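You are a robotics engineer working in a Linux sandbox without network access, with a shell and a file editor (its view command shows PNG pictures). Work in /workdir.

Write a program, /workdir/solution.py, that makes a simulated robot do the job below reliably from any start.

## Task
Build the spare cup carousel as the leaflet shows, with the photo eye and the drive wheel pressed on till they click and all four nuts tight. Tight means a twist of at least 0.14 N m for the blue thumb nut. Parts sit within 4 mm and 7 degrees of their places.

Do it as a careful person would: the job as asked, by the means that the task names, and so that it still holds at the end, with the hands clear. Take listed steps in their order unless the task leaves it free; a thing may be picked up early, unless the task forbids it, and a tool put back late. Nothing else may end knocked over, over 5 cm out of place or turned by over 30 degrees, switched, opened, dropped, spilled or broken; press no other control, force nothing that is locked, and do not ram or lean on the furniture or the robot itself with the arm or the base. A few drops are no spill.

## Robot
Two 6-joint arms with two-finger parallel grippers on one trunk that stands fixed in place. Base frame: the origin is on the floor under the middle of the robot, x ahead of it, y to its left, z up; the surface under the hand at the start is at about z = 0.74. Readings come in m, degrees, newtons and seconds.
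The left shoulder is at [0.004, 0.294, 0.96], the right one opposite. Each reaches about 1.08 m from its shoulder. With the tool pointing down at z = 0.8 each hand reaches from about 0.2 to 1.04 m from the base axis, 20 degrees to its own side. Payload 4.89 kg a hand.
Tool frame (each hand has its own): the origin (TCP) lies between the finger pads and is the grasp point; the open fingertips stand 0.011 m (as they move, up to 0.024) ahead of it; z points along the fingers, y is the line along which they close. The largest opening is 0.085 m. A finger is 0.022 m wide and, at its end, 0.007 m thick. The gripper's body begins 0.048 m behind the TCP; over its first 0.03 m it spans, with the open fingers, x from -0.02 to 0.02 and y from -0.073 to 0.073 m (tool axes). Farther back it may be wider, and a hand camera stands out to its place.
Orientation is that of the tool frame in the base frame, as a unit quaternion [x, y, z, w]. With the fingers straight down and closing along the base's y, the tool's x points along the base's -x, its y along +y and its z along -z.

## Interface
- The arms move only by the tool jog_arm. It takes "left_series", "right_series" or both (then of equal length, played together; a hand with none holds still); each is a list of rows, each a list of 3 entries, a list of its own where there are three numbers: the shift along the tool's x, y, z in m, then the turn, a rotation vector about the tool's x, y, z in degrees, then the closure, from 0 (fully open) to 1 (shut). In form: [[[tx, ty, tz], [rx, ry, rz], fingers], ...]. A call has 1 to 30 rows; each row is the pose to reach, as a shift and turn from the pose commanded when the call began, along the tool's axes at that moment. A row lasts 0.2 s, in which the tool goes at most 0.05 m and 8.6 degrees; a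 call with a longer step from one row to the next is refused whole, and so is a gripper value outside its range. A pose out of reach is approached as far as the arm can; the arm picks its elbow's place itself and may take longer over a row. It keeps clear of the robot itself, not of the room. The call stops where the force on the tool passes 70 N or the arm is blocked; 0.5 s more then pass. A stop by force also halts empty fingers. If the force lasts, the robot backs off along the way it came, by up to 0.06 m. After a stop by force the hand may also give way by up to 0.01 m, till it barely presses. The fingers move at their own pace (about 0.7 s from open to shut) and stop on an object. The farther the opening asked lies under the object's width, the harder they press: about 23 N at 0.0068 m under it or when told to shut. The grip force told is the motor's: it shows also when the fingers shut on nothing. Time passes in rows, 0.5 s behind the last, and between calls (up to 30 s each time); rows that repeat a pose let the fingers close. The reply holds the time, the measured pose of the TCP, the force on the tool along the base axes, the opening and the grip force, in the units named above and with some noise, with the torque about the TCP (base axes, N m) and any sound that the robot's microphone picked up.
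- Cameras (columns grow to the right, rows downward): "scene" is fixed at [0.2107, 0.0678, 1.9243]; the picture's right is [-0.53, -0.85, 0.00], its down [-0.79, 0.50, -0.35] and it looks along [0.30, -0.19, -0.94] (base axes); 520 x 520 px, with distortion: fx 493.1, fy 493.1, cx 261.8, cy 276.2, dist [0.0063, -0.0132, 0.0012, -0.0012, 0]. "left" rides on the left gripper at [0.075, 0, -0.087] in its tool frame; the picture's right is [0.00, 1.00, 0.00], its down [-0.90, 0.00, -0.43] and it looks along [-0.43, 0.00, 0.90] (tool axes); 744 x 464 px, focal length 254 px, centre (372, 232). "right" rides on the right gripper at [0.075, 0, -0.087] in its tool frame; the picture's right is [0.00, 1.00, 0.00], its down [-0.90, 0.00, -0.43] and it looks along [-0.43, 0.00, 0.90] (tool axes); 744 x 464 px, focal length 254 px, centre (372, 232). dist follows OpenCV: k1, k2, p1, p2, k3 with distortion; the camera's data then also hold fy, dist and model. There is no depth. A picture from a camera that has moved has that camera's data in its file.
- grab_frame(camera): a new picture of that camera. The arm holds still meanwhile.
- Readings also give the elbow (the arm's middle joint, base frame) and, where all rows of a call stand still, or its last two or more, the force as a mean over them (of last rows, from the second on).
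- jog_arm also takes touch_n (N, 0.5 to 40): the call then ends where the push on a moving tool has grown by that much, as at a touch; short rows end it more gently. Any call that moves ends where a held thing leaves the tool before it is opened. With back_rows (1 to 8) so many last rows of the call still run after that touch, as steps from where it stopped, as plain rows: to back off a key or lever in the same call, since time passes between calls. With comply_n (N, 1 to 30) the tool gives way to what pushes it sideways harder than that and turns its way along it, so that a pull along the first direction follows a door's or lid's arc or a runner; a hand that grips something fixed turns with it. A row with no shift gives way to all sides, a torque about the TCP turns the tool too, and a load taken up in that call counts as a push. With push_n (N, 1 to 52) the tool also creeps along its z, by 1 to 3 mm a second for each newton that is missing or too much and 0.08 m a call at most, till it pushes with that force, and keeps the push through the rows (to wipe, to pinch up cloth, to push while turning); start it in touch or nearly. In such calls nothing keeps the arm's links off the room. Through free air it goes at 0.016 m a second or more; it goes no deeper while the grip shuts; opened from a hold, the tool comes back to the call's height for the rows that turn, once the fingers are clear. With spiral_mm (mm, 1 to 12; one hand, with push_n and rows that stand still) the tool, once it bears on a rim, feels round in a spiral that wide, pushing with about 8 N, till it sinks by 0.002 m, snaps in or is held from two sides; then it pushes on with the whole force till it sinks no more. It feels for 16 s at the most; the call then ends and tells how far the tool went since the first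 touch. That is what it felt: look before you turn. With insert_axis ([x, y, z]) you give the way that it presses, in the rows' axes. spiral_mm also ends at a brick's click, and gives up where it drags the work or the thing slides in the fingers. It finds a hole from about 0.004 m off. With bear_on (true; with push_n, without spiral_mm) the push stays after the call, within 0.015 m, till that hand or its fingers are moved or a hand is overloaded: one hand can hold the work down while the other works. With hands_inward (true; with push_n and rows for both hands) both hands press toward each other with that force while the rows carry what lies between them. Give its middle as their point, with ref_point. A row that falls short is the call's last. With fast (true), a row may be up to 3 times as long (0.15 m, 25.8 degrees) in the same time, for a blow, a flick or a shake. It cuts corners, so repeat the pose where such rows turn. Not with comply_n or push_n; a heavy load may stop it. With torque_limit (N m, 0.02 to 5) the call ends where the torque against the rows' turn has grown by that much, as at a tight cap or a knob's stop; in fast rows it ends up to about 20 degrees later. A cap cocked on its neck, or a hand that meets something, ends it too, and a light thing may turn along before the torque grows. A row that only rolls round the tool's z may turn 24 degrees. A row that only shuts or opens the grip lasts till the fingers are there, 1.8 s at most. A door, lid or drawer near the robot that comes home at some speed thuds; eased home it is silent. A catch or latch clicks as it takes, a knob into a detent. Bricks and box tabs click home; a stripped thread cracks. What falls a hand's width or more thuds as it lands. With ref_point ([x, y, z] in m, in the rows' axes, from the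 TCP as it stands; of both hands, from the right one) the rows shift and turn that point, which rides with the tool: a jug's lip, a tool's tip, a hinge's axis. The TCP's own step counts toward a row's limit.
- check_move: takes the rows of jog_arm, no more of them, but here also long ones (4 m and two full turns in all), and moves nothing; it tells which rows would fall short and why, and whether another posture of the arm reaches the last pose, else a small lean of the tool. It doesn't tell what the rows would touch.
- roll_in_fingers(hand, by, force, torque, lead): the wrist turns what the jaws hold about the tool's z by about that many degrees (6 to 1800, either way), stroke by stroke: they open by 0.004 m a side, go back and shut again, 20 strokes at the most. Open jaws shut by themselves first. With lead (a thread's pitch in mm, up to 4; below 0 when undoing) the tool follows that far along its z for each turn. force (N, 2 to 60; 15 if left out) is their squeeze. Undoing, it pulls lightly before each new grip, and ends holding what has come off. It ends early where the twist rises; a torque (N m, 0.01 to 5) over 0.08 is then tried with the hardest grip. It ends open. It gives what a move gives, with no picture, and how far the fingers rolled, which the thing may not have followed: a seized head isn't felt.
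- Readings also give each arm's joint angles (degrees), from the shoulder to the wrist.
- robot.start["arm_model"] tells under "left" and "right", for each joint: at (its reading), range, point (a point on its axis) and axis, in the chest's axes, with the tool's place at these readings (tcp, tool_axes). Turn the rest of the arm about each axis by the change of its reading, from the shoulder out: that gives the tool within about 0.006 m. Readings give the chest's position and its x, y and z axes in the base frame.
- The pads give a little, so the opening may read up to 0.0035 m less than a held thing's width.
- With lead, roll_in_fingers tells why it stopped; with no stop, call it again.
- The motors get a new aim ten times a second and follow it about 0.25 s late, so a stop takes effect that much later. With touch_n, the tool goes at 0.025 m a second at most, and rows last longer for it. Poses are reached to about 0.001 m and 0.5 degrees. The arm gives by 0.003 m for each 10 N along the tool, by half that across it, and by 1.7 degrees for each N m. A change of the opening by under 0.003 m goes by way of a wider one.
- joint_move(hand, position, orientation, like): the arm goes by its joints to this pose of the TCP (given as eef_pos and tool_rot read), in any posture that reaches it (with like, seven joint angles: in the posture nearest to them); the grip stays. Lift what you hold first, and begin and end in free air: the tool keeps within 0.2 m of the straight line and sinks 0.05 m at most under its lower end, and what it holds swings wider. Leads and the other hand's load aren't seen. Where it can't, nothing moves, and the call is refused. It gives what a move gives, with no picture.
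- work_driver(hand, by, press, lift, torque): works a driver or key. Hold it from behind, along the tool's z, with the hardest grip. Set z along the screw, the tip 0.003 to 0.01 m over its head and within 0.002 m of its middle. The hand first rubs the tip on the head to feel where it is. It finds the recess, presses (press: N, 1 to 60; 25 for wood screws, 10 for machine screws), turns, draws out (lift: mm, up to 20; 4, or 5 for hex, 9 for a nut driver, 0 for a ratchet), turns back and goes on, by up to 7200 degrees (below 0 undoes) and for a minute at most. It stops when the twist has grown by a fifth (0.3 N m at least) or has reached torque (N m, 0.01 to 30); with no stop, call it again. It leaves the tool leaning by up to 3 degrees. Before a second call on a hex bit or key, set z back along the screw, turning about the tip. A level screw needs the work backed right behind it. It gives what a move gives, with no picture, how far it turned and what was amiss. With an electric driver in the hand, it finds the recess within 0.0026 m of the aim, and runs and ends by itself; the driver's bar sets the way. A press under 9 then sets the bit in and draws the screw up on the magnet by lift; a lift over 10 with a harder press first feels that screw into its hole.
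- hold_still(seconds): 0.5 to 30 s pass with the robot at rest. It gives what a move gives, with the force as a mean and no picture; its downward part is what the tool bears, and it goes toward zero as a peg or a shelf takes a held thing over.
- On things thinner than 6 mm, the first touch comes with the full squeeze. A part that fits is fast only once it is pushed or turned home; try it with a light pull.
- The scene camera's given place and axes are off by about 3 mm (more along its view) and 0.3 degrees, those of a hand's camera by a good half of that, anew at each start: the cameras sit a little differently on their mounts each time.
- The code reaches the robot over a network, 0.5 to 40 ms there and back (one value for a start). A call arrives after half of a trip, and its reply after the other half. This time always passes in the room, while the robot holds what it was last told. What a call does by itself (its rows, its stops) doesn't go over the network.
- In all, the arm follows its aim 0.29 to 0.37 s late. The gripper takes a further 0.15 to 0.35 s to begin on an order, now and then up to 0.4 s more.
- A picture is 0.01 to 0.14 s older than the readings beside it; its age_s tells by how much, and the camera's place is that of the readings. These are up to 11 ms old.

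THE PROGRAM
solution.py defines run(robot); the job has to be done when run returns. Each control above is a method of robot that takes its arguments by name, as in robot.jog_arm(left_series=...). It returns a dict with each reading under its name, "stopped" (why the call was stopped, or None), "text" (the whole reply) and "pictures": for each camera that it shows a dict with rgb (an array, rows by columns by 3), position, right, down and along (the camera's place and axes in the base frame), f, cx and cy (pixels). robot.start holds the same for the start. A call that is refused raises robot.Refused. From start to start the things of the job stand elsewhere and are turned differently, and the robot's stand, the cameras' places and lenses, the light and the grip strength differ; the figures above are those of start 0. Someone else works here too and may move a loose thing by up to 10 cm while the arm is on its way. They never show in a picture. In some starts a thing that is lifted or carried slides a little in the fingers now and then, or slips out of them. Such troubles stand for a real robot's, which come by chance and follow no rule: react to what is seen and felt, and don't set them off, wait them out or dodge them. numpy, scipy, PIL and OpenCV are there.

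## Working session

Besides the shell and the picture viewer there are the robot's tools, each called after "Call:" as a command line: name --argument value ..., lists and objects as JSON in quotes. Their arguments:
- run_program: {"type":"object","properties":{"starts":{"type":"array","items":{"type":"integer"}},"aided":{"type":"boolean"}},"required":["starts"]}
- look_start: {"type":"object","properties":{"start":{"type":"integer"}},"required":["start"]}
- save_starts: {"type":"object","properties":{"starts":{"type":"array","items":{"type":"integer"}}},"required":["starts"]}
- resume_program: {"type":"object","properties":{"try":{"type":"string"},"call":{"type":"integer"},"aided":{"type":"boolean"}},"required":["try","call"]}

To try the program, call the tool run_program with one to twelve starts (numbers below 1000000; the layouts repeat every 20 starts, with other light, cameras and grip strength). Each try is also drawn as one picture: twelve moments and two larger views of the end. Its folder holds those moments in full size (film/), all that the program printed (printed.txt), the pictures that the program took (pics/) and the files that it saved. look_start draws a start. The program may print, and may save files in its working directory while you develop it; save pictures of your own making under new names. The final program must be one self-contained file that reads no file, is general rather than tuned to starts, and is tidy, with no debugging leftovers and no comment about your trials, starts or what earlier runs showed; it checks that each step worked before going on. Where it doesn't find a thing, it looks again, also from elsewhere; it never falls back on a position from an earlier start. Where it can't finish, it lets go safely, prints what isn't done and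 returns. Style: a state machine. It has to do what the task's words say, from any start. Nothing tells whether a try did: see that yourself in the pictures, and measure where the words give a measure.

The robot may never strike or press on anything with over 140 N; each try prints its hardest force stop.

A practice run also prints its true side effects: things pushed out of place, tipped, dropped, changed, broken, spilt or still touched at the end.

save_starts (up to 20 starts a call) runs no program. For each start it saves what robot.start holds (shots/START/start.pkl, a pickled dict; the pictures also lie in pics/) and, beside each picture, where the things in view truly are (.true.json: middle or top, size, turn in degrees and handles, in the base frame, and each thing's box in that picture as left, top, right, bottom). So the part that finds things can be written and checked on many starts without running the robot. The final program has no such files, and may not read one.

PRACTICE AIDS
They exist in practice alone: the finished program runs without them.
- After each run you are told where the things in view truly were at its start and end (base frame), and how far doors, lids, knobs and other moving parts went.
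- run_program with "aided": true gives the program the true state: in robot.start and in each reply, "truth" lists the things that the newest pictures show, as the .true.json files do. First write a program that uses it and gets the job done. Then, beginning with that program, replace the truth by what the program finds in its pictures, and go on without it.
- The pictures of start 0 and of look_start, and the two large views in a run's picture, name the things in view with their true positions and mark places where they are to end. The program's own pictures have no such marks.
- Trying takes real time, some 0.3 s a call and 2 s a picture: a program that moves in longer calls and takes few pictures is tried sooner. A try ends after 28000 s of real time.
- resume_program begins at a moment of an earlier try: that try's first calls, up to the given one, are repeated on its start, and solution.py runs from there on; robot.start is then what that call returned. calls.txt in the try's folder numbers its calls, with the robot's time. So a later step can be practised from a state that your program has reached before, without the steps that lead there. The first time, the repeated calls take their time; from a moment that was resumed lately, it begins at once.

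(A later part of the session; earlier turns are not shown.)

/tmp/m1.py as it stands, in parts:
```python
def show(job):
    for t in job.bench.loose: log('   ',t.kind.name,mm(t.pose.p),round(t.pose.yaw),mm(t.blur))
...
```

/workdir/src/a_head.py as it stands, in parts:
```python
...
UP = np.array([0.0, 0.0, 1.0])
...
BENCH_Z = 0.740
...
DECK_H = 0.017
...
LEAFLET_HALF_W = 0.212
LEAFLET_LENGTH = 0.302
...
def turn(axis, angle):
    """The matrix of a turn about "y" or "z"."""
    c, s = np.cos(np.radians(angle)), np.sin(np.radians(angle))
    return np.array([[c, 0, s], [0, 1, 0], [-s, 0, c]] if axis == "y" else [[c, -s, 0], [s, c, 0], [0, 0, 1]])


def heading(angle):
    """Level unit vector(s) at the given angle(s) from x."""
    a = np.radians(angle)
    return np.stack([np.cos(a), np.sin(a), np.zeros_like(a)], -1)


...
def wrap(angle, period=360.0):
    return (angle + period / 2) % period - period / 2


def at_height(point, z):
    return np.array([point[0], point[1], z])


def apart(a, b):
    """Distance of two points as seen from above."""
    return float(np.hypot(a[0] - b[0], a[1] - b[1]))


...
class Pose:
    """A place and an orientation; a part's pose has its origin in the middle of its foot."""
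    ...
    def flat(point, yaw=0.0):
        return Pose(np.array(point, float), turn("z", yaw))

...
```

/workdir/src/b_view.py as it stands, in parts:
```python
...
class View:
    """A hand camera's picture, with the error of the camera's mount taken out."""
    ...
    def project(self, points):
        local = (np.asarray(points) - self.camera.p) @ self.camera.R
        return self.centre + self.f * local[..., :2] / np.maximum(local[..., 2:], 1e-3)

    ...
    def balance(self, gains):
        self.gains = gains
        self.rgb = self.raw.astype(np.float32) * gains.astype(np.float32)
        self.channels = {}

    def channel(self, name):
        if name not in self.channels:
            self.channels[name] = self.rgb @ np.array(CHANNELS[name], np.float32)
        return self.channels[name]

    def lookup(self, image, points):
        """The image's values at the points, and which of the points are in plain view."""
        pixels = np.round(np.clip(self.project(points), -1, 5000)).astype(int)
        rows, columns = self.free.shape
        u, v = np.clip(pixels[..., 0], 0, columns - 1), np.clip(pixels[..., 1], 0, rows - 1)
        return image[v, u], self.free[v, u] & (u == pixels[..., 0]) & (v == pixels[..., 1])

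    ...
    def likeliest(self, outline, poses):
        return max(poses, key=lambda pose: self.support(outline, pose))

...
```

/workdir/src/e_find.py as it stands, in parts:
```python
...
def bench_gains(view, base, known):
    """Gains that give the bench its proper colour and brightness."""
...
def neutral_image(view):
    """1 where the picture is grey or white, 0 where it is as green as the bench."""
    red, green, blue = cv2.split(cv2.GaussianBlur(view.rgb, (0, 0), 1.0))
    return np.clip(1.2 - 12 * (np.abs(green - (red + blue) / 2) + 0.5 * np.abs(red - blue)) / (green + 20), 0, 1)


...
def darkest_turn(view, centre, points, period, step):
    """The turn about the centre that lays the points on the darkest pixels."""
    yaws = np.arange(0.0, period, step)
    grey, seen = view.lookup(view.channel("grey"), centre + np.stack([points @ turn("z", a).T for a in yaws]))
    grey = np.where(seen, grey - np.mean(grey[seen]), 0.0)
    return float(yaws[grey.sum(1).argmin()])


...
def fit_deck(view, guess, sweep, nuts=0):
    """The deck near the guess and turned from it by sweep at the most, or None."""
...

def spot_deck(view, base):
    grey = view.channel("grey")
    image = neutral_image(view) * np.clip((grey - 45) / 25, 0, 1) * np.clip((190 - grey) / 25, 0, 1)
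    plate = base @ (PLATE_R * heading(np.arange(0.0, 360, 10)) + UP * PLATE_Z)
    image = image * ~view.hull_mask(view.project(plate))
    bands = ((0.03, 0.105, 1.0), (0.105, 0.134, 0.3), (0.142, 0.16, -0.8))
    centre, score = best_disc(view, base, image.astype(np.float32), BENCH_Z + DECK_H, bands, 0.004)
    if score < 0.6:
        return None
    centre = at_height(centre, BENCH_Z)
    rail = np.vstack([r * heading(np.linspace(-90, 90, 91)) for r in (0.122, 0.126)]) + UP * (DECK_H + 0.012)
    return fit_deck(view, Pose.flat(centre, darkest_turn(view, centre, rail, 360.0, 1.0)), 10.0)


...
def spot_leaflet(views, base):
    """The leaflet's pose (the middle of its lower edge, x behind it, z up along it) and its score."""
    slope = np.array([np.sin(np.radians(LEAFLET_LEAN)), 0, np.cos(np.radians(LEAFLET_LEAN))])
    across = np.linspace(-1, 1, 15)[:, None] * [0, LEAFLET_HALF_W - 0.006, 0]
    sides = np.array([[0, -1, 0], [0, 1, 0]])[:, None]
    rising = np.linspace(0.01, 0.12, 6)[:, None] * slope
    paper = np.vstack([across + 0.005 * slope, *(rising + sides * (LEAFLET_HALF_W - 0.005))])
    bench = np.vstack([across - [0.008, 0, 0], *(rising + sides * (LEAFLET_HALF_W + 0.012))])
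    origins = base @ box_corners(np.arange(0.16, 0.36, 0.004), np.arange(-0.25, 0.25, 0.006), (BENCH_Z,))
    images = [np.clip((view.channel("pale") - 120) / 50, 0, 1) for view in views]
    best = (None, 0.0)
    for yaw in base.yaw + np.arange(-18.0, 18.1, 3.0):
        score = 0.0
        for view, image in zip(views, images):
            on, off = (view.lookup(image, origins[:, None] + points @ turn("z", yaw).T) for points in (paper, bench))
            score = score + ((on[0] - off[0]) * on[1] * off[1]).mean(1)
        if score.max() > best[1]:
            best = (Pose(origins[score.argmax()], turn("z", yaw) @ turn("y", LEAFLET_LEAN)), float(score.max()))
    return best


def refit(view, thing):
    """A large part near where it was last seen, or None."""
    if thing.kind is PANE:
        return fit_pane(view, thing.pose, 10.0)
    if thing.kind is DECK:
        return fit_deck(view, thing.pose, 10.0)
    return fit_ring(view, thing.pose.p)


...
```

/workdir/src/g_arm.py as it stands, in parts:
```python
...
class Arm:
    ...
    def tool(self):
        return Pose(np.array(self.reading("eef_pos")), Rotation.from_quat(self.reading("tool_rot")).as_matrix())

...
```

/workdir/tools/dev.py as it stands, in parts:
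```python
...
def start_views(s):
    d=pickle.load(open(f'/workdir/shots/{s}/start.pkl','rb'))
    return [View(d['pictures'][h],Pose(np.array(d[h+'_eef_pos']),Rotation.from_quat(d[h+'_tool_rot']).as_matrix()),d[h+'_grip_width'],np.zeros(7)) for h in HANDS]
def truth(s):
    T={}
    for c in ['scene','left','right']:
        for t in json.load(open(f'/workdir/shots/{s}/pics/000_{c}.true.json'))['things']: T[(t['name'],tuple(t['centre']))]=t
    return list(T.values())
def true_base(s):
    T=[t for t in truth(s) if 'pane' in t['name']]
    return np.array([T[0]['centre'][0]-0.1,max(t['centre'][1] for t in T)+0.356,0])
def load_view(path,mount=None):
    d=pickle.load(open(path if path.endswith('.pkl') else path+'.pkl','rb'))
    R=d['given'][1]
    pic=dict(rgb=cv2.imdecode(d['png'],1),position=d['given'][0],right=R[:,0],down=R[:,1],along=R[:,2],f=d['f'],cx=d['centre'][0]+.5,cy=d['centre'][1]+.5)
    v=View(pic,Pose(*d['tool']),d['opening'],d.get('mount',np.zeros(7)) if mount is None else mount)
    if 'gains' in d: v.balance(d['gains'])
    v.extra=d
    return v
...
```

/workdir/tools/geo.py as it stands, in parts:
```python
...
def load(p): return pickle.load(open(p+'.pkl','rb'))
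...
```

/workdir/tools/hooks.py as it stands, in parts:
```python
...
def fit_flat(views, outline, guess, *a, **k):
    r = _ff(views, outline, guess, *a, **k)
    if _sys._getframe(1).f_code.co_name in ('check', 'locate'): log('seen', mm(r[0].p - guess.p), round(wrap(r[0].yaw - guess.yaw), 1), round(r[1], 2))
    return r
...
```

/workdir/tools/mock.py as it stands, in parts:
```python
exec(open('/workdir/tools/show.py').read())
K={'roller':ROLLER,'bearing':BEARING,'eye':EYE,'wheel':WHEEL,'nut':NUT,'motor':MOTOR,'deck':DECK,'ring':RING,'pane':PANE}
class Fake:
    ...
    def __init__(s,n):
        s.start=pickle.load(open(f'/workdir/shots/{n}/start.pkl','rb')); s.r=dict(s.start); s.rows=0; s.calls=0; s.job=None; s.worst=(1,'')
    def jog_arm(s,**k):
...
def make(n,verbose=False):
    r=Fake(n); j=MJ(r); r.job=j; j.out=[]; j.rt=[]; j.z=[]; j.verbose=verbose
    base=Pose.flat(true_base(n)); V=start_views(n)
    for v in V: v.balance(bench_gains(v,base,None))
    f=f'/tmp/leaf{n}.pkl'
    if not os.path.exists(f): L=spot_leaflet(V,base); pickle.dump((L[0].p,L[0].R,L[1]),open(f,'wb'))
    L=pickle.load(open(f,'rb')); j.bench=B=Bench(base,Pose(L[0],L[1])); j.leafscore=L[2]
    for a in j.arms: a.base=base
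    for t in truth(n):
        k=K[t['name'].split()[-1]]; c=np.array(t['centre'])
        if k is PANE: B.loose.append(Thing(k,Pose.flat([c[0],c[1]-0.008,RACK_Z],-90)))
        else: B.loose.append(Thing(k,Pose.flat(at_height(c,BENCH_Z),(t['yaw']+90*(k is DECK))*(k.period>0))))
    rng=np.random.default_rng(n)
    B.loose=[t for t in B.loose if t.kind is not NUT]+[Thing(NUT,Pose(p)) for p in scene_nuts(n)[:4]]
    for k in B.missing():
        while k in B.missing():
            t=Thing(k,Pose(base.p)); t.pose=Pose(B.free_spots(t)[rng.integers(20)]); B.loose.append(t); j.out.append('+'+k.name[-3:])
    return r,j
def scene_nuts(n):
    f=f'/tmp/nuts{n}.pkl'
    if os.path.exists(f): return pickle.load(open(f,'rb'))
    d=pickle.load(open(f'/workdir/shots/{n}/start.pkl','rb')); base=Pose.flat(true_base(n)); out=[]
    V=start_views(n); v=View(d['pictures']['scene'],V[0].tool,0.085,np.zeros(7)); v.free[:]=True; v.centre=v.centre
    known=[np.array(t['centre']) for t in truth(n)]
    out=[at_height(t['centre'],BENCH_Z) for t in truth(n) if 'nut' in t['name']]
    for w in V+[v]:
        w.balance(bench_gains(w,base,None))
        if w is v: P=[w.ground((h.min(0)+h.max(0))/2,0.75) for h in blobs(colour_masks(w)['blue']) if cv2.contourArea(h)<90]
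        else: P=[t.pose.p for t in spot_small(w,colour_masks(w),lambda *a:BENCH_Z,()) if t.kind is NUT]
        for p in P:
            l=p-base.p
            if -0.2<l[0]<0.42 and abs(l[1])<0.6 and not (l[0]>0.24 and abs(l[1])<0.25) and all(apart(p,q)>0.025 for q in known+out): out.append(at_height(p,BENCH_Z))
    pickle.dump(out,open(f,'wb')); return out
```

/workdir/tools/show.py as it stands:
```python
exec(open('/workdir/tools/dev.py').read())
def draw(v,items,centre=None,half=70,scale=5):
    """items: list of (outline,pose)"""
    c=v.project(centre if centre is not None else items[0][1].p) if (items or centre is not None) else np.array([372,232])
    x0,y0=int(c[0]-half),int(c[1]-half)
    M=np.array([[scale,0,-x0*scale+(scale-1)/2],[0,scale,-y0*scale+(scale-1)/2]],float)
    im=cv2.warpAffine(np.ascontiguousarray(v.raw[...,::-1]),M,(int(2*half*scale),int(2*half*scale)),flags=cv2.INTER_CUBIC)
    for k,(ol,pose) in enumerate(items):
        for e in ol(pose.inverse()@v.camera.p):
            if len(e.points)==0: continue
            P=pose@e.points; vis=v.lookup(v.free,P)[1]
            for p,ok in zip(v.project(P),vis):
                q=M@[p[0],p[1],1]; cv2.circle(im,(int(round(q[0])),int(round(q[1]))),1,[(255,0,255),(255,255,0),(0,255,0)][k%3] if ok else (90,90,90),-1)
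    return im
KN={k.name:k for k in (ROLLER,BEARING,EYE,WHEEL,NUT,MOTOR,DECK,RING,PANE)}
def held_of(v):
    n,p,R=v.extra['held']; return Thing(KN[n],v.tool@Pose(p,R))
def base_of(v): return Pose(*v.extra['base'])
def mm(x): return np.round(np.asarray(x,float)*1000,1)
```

View /workdir/view/a.png

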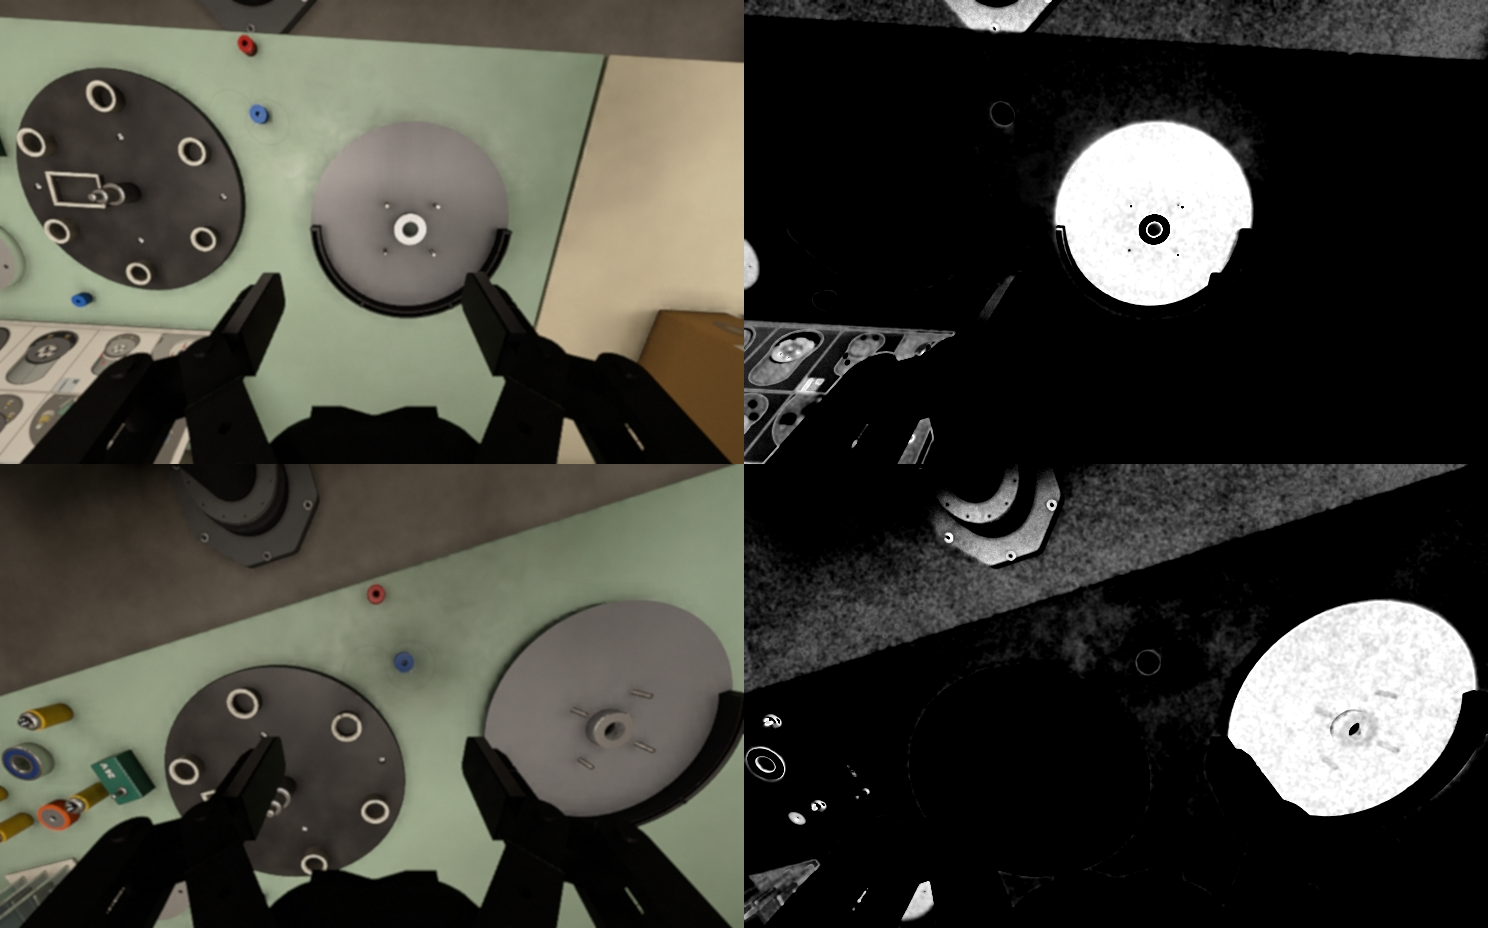

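View /workdir/shots/13/pics/000_scene.png

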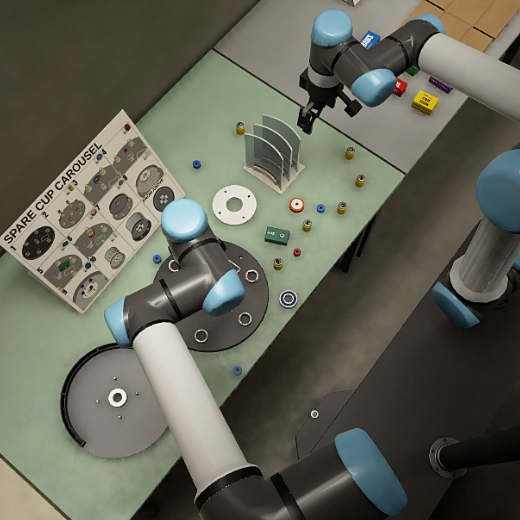

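```bash
cd /workdir && cat > /tmp/a4.py <<'E'
exec(open('/workdir/tools/show.py').read())
ims=[]
for n in range(20):
    d=pickle.load(open(f'/workdir/shots/{n}/start.pkl','rb')); V=start_views(n)
    v=View(d['pictures']['scene'],V[0].tool,0.085,np.zeros(7))
    L=pickle.load(open(f'/tmp/leaf{n}.pkl','rb')); P=Pose(L[0],L[1])
    im=np.ascontiguousarray(v.raw[...,::-1]); c=v.project(P@np.array([[0,-1,0],[0,1,0],[0,1,1],[0,-1,1]])*1 if 0 else P@(np.array([[0,-1,0],[0,1,0],[0,1,1],[0,-1,1]])*[0,LEAFLET_HALF_W,LEAFLET_LENGTH]))
    cv2.polylines(im,[c.round().astype(np.int32)],True,(0,0,255),2)
    m=c.mean(0).astype(int); x0=int(np.clip(m[0]-160,0,200)); y0=int(np.clip(m[1]-160,0,200))
    im=im[y0:y0+320,x0:x0+320].copy(); cv2.putText(im,f'{n} {L[2]:.2f}',(5,20),0,0.6,(0,255,255),2); ims.append(cv2.resize(im,(280,280)))
cv2.imwrite('view/a.png',np.vstack([np.hstack(ims[i:i+5]) for i in range(0,20,5)]))
d='/workdir/runs/013_start2/'
v=load_view(d+'v004'); centre=np.array([0.711,0.504,BENCH_Z])
rail = np.vstack([r * heading(np.linspace(-90, 90, 91)) for r in (0.122, 0.126)]) + UP * (DECK_H + 0.012)
g=Pose.flat(centre, darkest_turn(v, centre, rail, 360.0, 1.0)); print(g.yaw)
pose, s = fit_flat([v], deck_circles, g, reaches=(8, 4, 2), least=6); print(mm(pose.p),s)
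pose = v.likeliest(deck_marks,[Pose.flat(pose.p, g.yaw + yaw) for yaw in np.arange(-10, 10, 0.5)])
p2, share = fit_flat([v], deck_outline, pose, True, reaches=(2.5, 1.5), least=6); print(mm(p2.p),p2.yaw,share)
cv2.imwrite('view/b.png',draw(v,[(deck_outline,p2)],half=120,scale=3))
E
python3 /tmp/a4.py
```

```text
5.0
[722.3 506.5 740. ] 0.6333333333333333
[722.3 506.5 740. ] 9.550398116954412 0.35
```

View /workdir/view/a.png

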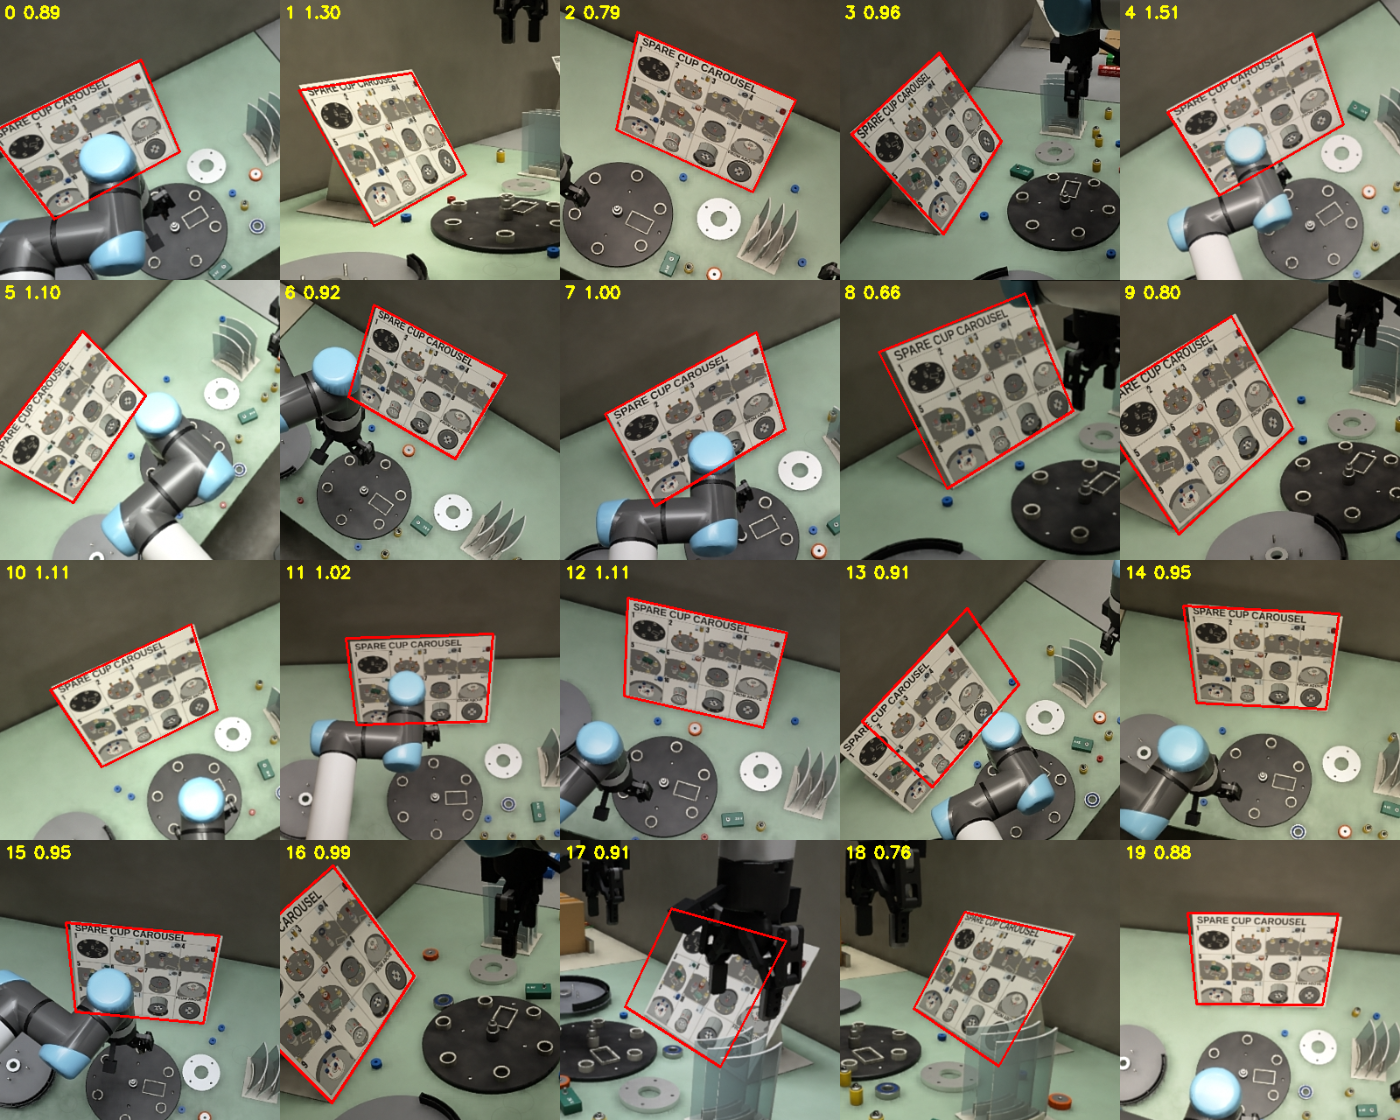

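View /workdir/view/b.png

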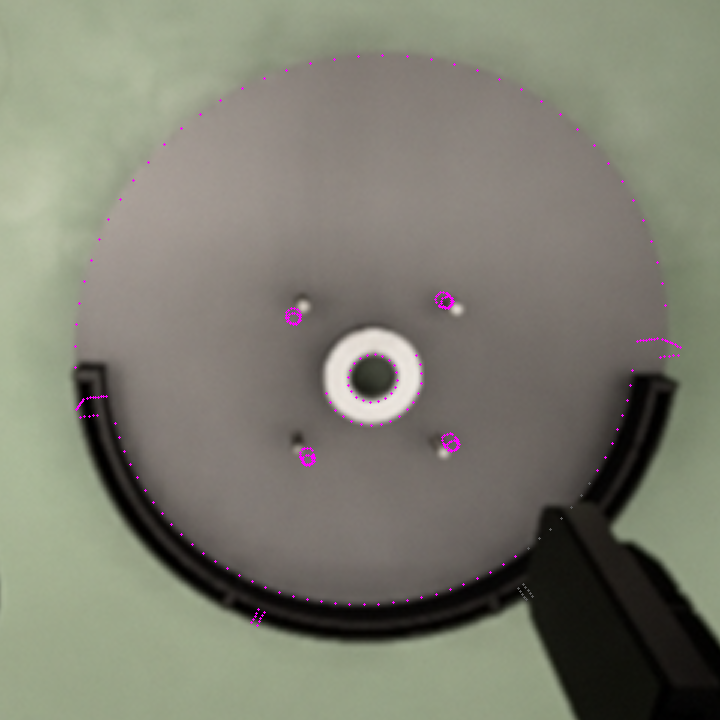

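```bash
cd /workdir && cat > /tmp/a5.py <<'E'
exec(open('/workdir/tools/show.py').read())
ims=[]
for n in (13,17):
    V=start_views(n); base=Pose.flat(true_base(n))
    L=pickle.load(open(f'/tmp/leaf{n}.pkl','rb')); P=Pose(L[0],L[1]); row=[]
    for v in V:
        v.balance(bench_gains(v,base,None))
        im=np.ascontiguousarray(np.clip(v.rgb,0,255).astype(np.uint8)[...,::-1]); c=v.project(P@(np.array([[0,-1,0],[0,1,0],[0,1,0.4],[0,-1,0.4]])*[0,LEAFLET_HALF_W,LEAFLET_LENGTH]))
        im[~v.free]=im[~v.free]//2+np.array([60,0,0],np.uint8)
        cv2.polylines(im,[c.round().astype(np.int32)],True,(0,0,255),1); row.append(im)
    ims.append(np.hstack(row))
cv2.imwrite('view/a.png',np.vstack(ims))
E
python3 /tmp/a5.py
```

```text
(no output)
```

View /workdir/view/a.png

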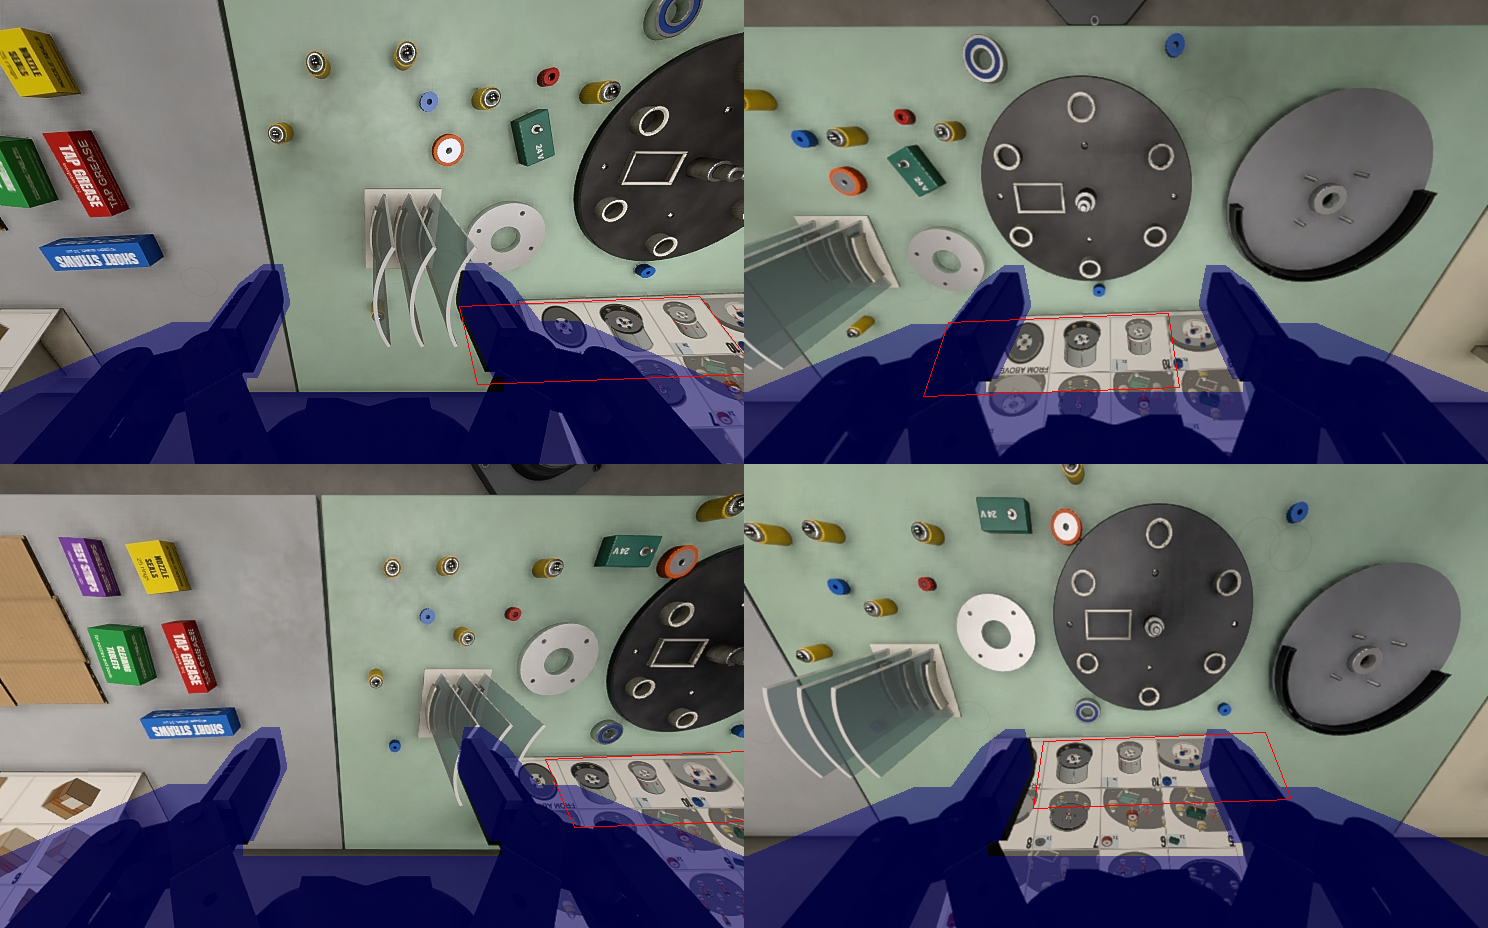

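```bash
cd /workdir && python3 - <<'E'
import re
p='src/e_find.py'; s=open(p).read()
s=s.replace('''    images = [np.clip((view.channel("pale") - 120) / 50, 0, 1) for view in views]
''','''    images = [neutral_image(view) * np.clip((view.channel("grey") - 20) / 30, 0, 1) for view in views]
''')
s=s.replace('''            score = score + ((on[0] - off[0]) * on[1] * off[1]).mean(1)
''','''            score = score + ((on[0] - off[0] - 0.3) * on[1] * off[1]).mean(1)
''')
s=s.replace('''    centre = at_height(centre, BENCH_Z)
    rail = np.vstack([r * heading(np.linspace(-90, 90, 91)) for r in (0.122, 0.126)]) + UP * (DECK_H + 0.012)
    return fit_deck(view, Pose.flat(centre, darkest_turn(view, centre, rail, 360.0, 1.0)), 10.0)
''','''    return fit_loose_deck(view, at_height(centre, BENCH_Z))
''')
s=s.replace('''def spot_deck(view, base):''','''def fit_loose_deck(view, centre):
    """The deck near the centre, its turn told by its dark rail, or None."""
    rail = np.vstack([r * heading(np.linspace(-90, 90, 181)) for r in (0.124, 0.128)]) + UP * (DECK_H + 0.012)
    guess = Pose.flat(centre, darkest_turn(view, centre, rail, 360.0, 1.0))
    centre = fit_flat([view], deck_circles, guess, reaches=(8, 4, 2), least=6)[0].p
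    return fit_deck(view, Pose.flat(centre, darkest_turn(view, centre, rail, 360.0, 1.0)), 3.0)


def spot_deck(view, base):''')
s=s.replace('''        return fit_deck(view, thing.pose, 10.0)
''','''        return fit_loose_deck(view, thing.pose.p)
''')
open(p,'w').write(s)
E
cat > /tmp/a6.py <<'E'
exec(open('/workdir/tools/show.py').read())
for n in range(20):
    V=start_views(n); base=Pose.flat(true_base(n))
    for v in V: v.balance(bench_gains(v,base,bench_gains(v,base,None)))
    L=pickle.load(open(f'/tmp/leaf{n}.pkl','rb')); P,s=spot_leaflet(V,base)
    T=[t for t in truth(n) if 'deck' in t['name']]
    D=[spot_deck(v,base) for v in V]
    out=f'{n} leaf {mm(P.p-L[0])[:2]} {P.yaw-Pose(L[0],L[1]).yaw:.0f} {s:.2f} | deck '+' '.join(f"{mm(d.pose.p-T[0]['centre'])[:2]} {wrap(d.pose.yaw-T[0]['yaw']-90):.1f} {d.share:.2f}" for d in D if d)
    for d in sorted(glob.glob(f'runs/01[23]_start{n}')):
        W=[load_view(f) for f in sorted(glob.glob(d+'/v0*.pkl'))[:9]]
        P2,s=spot_leaflet(V+W,base); out+=f' || all {mm(P2.p-L[0])[:2]} {s:.2f}'
        for f in sorted(glob.glob(d+'/v*.pkl')):
            v=load_view(f); 
            if T and apart(v.tool.p,T[0]['centre'])<0.13 and not v.extra['held'] and v.opening>0.05 and int(f[-7:-4])<250:
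                t=spot_deck(v,base) if v.opening>0.08 else fit_loose_deck(v,at_height(T[0]['centre'],BENCH_Z)); out+=f' v{f[-7:-4]} '+(f"{mm(t.pose.p-T[0]['centre'])[:2]} {wrap(t.pose.yaw-T[0]['yaw']-90):.1f} {t.share:.2f}" if t else 'NONE')
    print(out,flush=True)
E
python3 /tmp/a6.py
```

```text
0 leaf [ 0. -6.] 0 0.06 | deck [-4.1  0.2] -0.1 0.71 || all [0. 6.] 0.35 v003 [-2.8  1.2] -0.0 0.79 v170 [ 0.  -0.4] -0.2 0.83
1 leaf [4. 0.] 0 0.29 | deck [-1.7 -4. ] -0.3 0.69 || all [0. 0.] 0.83 v003 [-2.4 -1.6] -0.3 0.78 v180 [0.4 0.1] -0.5 0.81 || all [0. 0.] 0.70 v004 [-2.3 -1.7] -0.3 0.79 v174 [ 0.3 -0. ] -0.3 0.72
2 leaf [4. 0.] 0 0.15 | deck [0.5 3.3] 0.5 0.57 || all [0. 0.] 0.53 v004 [0.6 1.3] 0.3 0.61 v226 [0.1 0.2] 0.1 0.49
3 leaf [0. 6.] -3 0.16 | deck [ 0.6 -3.5] -0.6 0.69
4 leaf [0. 0.] 0 0.29 | deck 
5 leaf [0. 0.] 0 0.21 | deck [-1.5 -1.9] -0.0 0.66
6 leaf [4. 0.] 0 0.10 | deck [ 0.9 -4.2] 0.3 0.70
7 leaf [ 0. -6.] 0 0.06 | deck [-0.6 -2.9] -0.1 0.65 || all [ 0. -6.] 0.44 v004 [-1.2 -1.7] 0.4 0.50 v187 [-0.3  0.3] 0.2 0.66Traceback (most recent call last):
  File "/tmp/a6.py", line 11, in <module>
    P2,s=spot_leaflet(V+W,base); out+=f' || all {mm(P2.p-L[0])[:2]} {s:.2f}'
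                                                    ^^^^
AttributeError: 'NoneType' object has no attribute 'p'
```

```bash
cd /workdir && python3 - <<'E'
p='src/e_find.py'; s=open(p).read()
s=s.replace('''    images = [neutral_image(view) * np.clip((view.channel("grey") - 20) / 30, 0, 1) for view in views]
''','''    images = [(np.clip((view.channel("pale") - 120) / 50, 0, 1), neutral_image(view)) for view in views]
''')
s=s.replace('''        for view, image in zip(views, images):
            on, off = (view.lookup(image, origins[:, None] + points @ turn("z", yaw).T) for points in (paper, bench))
            score = score + ((on[0] - off[0] - 0.3) * on[1] * off[1]).mean(1)
''','''        for view, pair in zip(views, images):
            on, off = (view.lookup(image, origins[:, None] + points @ turn("z", yaw).T)
                       for image, points in zip(pair, (paper, bench)))
            score = score + ((on[0] - off[0]) * on[1] * off[1]).mean(1)
''')
open(p,'w').write(s)
E
python3 /tmp/a6.py
```

```text
0 leaf [0. 0.] 0 0.88 | deck [-4.1  0.2] -0.1 0.71 || all [0. 6.] 4.42 v003 [-2.8  1.2] -0.0 0.79 v170 [ 0.  -0.4] -0.2 0.83
1 leaf [0. 0.] 0 1.40 | deck [-1.7 -4. ] -0.3 0.69 || all [0. 0.] 4.20 v003 [-2.4 -1.6] -0.3 0.78 v180 [0.4 0.1] -0.5 0.81 || all [0. 0.] 3.73 v004 [-2.3 -1.7] -0.3 0.79 v174 [ 0.3 -0. ] -0.3 0.72
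2 leaf [0. 0.] 0 0.81 | deck [0.5 3.3] 0.5 0.57 || all [0. 0.] 4.11 v004 [0.6 1.3] 0.3 0.61 v226 [0.1 0.2] 0.1 0.49
3 leaf [0. 0.] 0 0.97 | deck [ 0.6 -3.5] -0.6 0.69
4 leaf [0. 0.] 0 1.50 | deck 
5 leaf [0. 0.] 0 1.07 | deck [-1.5 -1.9] -0.0 0.66
6 leaf [0. 0.] 0 0.90 | deck [ 0.9 -4.2] 0.3 0.70
7 leaf [0. 0.] 0 1.05 | deck [-0.6 -2.9] -0.1 0.65 || all [0. 0.] 4.36 v004 [-1.2 -1.7] 0.4 0.50 v187 [-0.3  0.3] 0.2 0.66
8 leaf [0. 0.] 0 0.67 | deck [4.6 2.7] -0.4 0.57 || all [-4. -6.] 3.00 v004 [ 3.2 -0. ] -0.6 0.62 v195 [-0.2  0.3] -0.5 0.68
9 leaf [0. 0.] 0 0.80 | deck [ 1.1 -1.9] -0.5 0.81
10 leaf [0. 0.] 0 1.07 | deck [-1.5 -0.5] 0.1 0.61
11 leaf [0. 0.] 0 1.06 | deck [-2.  3.] 0.3 0.68
12 leaf [ 8. -6.] 3 1.08 | deck 
13 leaf [ -8. -30.] 0 0.95 | deck [0.3 4.8] -0.5 0.50
14 leaf [0. 0.] 0 0.96 | deck [-1.8  2.4] 0.8 0.68
15 leaf [-12. 102.] 0 0.99 | deck [ 1.8 -3.6] 0.3 0.64
16 leaf [ 0. -6.] 0 1.01 | deck [1.4 1.4] 0.8 0.71
17 leaf [0. 0.] 0 0.83 | deck [2.4 4.7] -0.0 0.66
18 leaf [0. 0.] 0 0.77 | deck [-0.3 -4.7] -0.4 0.60
19 leaf [0. 0.] 0 0.86 | deck [ 0.1 -2.3] 0.8 0.47
```

```bash
cd /workdir && for n in 7 8 1; do echo == $n; grep -E "^held|^plan|FAIL|^touch" runs/013_start$n/log.txt | sed -e 's/  */ /g' -e 's/\[ /[/g' -e 's/ \]/]/g' -e 's/plan \(.\)[a-z]* tilt \([-0-9]*\).*/\n\1\2/' -e 's/\[-\?0\. -\?0\. -\?0\.\]//g' -e 's/^touch \(\[[^]]*\]\).*/t\1/' | tr '\n' ' ' | sed 's/  \([rl]\)/\n\1/g' | cut -c1-170 | head -19; done
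```

```text
== 7
 r0 held [0.4 -1.3 -0.]  0.87 free [-1.5 -1.1 4.9] [0.3 3.2 -0.] 0.87 t[0.4 -0.3 0.3]
r0 held [2.5 -1.4 0.]  0.98 free [0.3 -1.3 5.3] [0.2 1.8 -0.] 0.94 t[0.1 -0.2 14.2]
r0 held [1.2 -1.4 -0.]  0.87 free [-0. -1.2 3.4] [-0.2 2. 0.] 0.9 t[-0.2 0.1 0.2]
r0 held [1.9 -1.1 0.]  0.83 free [0.7 -0.9 3.3] [-0. 2.5 -0.] 0.96 t[0.1 -0.1 0.2]
r0 held [0.9 -1.2 0.]  0.67 free [-1.8 -1.4 6.5] [0.6 2.7 -0.] 0.88 t[0.2 -0.5 -0.]
r12 held [4.3 -0. -0.9]  0.28 free [1.1 0.4 6.9] [-0. -1.2 0.] 0.48 FAIL the ball roller slipped out of the fingers
r0 held [0.4 -1.1 -0.]  0.69 free [-0.9 -1. 3.4] [0.1 3.3 -0.] 0.82 t[0.7 0.3 9.]
r0 held [2. -1.1 0.]  0.99 free [1.9 -1.1 0.2] [-0.1 0.2 -0.] 1.0 t[-0.3 0.2 0.9]
r0 held [0.9 -1.4 0.]  0.85 free [1. -1.3 0.5] [0.2 4.3 -0.] 0.96 t[-0.4 -0.1 6.9]
r0 held [0.7 -0.3 -0.] [0. -0. -0.1] 0.67 free [0.6 -0.4 -0.5] [0.2 -1.8 0.2] 0.86 t[0.2 -0.2 0.2]
r0 held [1. 0.2 -0.]  0.96 free [1.8 0.2 -0.8] [0.1 0.8 -0.] 0.95 t[0.9 1.2 9.1]
l0 held [-0.3 -0.2 -0.7] [0.1 -0.3 -0.2] 0.71 t[0.2 0.3 1.1]
l0 held [1. 0.5 0.1] [-0. -0. -0.5] 0.97 t[0.2 -0. 9.4]
l0 held [0.2 0.5 -0.]  0.62 free [1.5 0.3 -2.1] [-0. -1.2 0.] 0.74 t[-0.3 -0. 5.9]
l0 held [-1. 0.3 -0.]  0.62 free [-0. 0.2 -1.8] [-0.1 -1.5 0.] 0.78 t[-0.2 0.7 4.9]
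l0 held [0.4 0.4 -0.]  0.82 free [0.8 0.4 -0.4] [0. 0.8 -0.] 0.81 t[-0.6 -0.2 6.5]
r0 held [0.7 -0.8 -0.]  0.64 free [3.5 -1. -3.1] [0. 2.4 -0.] 0.86 t[0.3 -0.2 5.6]
r0 held [2. -0.2 -0.7] [0.3 0.4 -0.5] 0.8 t[-0.2 0.5 18.9] held [0.9 -1.2 -0.3] [0.5 0.1 -0.1] 0.74 t[1.3 1. 19.1] held [1.1 -0.5 0.1] [0.1 0.4 0.2] 0.79 t[1.6 1. 19.8] h
== 8
 r0 held [1. 0.3 -0.]  0.84 free [0.5 0.2 1.4] [0.4 1.4 -0.] 0.94 t[-0.7 -0.3 -0.1]
r0 held [0.7 0.5 0.]  0.84 free [0.1 0.5 1.9] [0.1 1.9 -0.] 0.98 t[0.7 -0.1 -0.]
r0 held [0.6 0.7 0.]  0.93 free [0.3 0.7 1.] [0.1 0.7 -0.] 0.91 t[-0.1 0.4 -0.]
r0 held [0.9 0.5 0.]  0.96 free [-0.6 0.4 3.5] [-0.2 1.6 0.] 0.96 t[1. 0. 11.7]
r0 held [0.9 0.5 0.]  0.77 free [-2.1 0.2 6.6] [-0.2 2.3 0.] 0.83 t[-0.3 -0. 1.]
r0 FAIL the ball roller slipped out of the fingers
r0 held [0. 0.3 -0.]  0.79 free [-0.2 0.3 1.1] [0.1 1.8 -0.] 0.93 t[0.6 0.9 -1.5]
r0 held [0. 0.7 -0.]  1.0 free [0.5 0.7 -0.5] [0.2 0.3 -0.] 1.0 t[-0.4 0.7 0.4]
r0 held [-0.6 0.5 -0.]  0.84 free [0.6 0.6 -1.1] [-0. 3.5 0.] 0.92 t[0.5 0.2 -0.8]
r0 held [1. 0.8 0.] [-0. 0. 0.1] 0.63 free [-0.2 1.4 1.9] [-0.3 -1.9 -0.2] 0.78 t[0.4 -0.7 2.8]
r0 held [-1.2 0.8 -0.]  0.94 free [-0.4 0.8 -0.8] [0.1 0.7 -0.] 0.97 t[0.5 -0. 8.1]
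l0 held [-0.6 0.7 -0.6] [0.2 -0.3 -0.5] 0.71 t[-0.7 0.3 0.5]
l0 held [0.3 -0.2 -0.4] [0. 0.1 0.3] 0.99 t[0.5 -1.1 11.7]
l0 held [0.2 0.1 -0.]  0.54 free [1.4 0.1 -2.5] [-0.1 -3.5 0.] 0.78 t[0.4 0.2 5.9]
l0 held [-0.3 0.7 -0.]  0.66 free [1. 0.7 -1.7] [0. 0.6 -0.] 0.73 t[-0.1 1.1 6.]
l0 held [0.3 0.2 -0.]  0.62 free [1.5 0.2 -2.] [0. -2.1 -0.] 0.83 t[0.1 -0.3 6.]
l0 held [-0.4 0.3 -0.]  0.6 free [0.6 0.4 -1.6] [-0. -0.5 -0.] 0.73 t[-0.5 0.8 5.8]
r0 held [-0.9 -0.5 -0.9] [-0. 0.3 -1.2] 0.84 t[-0. 0.5 19.5] held [1.4 -0.7 -0.4] [0.2 0.5 0.1] 0.79 t[0. 0.9 20.1] held [-0.1 0.2 -0.2] [-0.1 -0.1 -0.2] 0.87 t[1.4 0.7 2
== 1
 r0 held [0.1 -1.3 -0.]  0.89 free [-0.2 -1.3 0.8] [0.2 0.8 -0.] 0.89 t[0.2 -0.6 0.4]
r0 held [0.7 -1.3 0.]  0.89 free [0. -1.2 1.6] [0.1 0.6 -0.] 0.91 t[0.5 -0.3 0.5]
r0 held [0.9 -1.3 -0.]  0.85 free [0.7 -1.3 0.7] [-0.2 0.8 0.] 0.85 t[-0. -0.1 0.6]
r0 held [0.6 -1.1 0.]  0.82 free [0.4 -1.1 0.5] [-0.1 -0.1 0.] 0.82 t[0.3 0.2 0.]
r0 held [1.1 -1.3 0.]  0.98 free [0. -1.2 2.4] [0.2 0.8 -0.] 0.96 t[0.1 0.5 0.1]
r0 held [0.5 -1.3 0.]  0.96 free [-0.3 -1.3 1.9] [0. 0.7 -0.] 0.94 t[0.1 -0. 0.5]
r0 held [-0.5 -1.1 0.]  0.78 free [-0.6 -1.1 0.2] [0.2 0.1 -0.] 0.78 t[0.1 -0.1 14.1]
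r0 held [0.6 -1.2 -0.]  0.78 free [1. -1.2 -0.1] [0.1 3.2 -0.] 0.86 t[0.1 0.8 7.9]
r0 held [0.3 0.5 -0.] [0. -0. 0.2] 0.53 free [3.2 0. -2.] [0.4 -5.9 1.1] 0.72 t[0.1 -0.2 0.2]
r0 held [1.2 -0.9 -0.]  0.95 free [1.6 -0.9 -0.4] [0.3 0.7 -0.] 0.96 t[0.5 0.2 0.4]
l0 held [0. -0.1 -0.7] [0.1 0. -0.3] 0.71 t[0.1 -0.1 0.6]
l0 held [0.5 0.6 -0.1] [0.1 0. -0.1] 0.99 t[-0.3 -0.3 9.1]
l0 held [-0.2 0.2 -0.]  0.6 free [1.9 0.4 -2.5] [0. 1.1 -0.] 0.75 t[-0.6 0.2 5.9]
l0 held [0.3 -0.1 -0.]  0.64 free [1.4 -0. -1.9] [-0. -1.4 -0.] 0.76 t[-0.3 -0.2 6.2]
l0 held [0.4 0.2 -0.]  0.74 free [1.7 0.1 -1.6] [-0. 1.5 0.] 0.8 t[-0. -0.1 6.1]
l0 held [0.3 -0. -0.]  0.65 free [1.5 -0.1 -1.7] [-0. 0.4 -0.] 0.73 t[-0.5 -0.1 6.4]
r0 held [1.1 -0.1 -1.1] [0. -0.3 0.1] 0.83 t[-0.1 0.7 19.2] held [0.6 -0.1 0.4] [0.1 0.1 -0.] 0.77 t[0.7 -0.4 18.7] held [-0.3 -0.2 -0.1] [0. 0.1 0.] 0.82 t[0.9 0.2 18.2]
r0 held [-0.7 0.3 2.3] [-0.5 -0.5 0.5] 0.76 t[-0.2 0.3 -1.9]
r0 held [-1.5 -0. 0.5] [-0.2 -0.6 -0.8] 0.67 t[0.1 0.8 0.1] 
```

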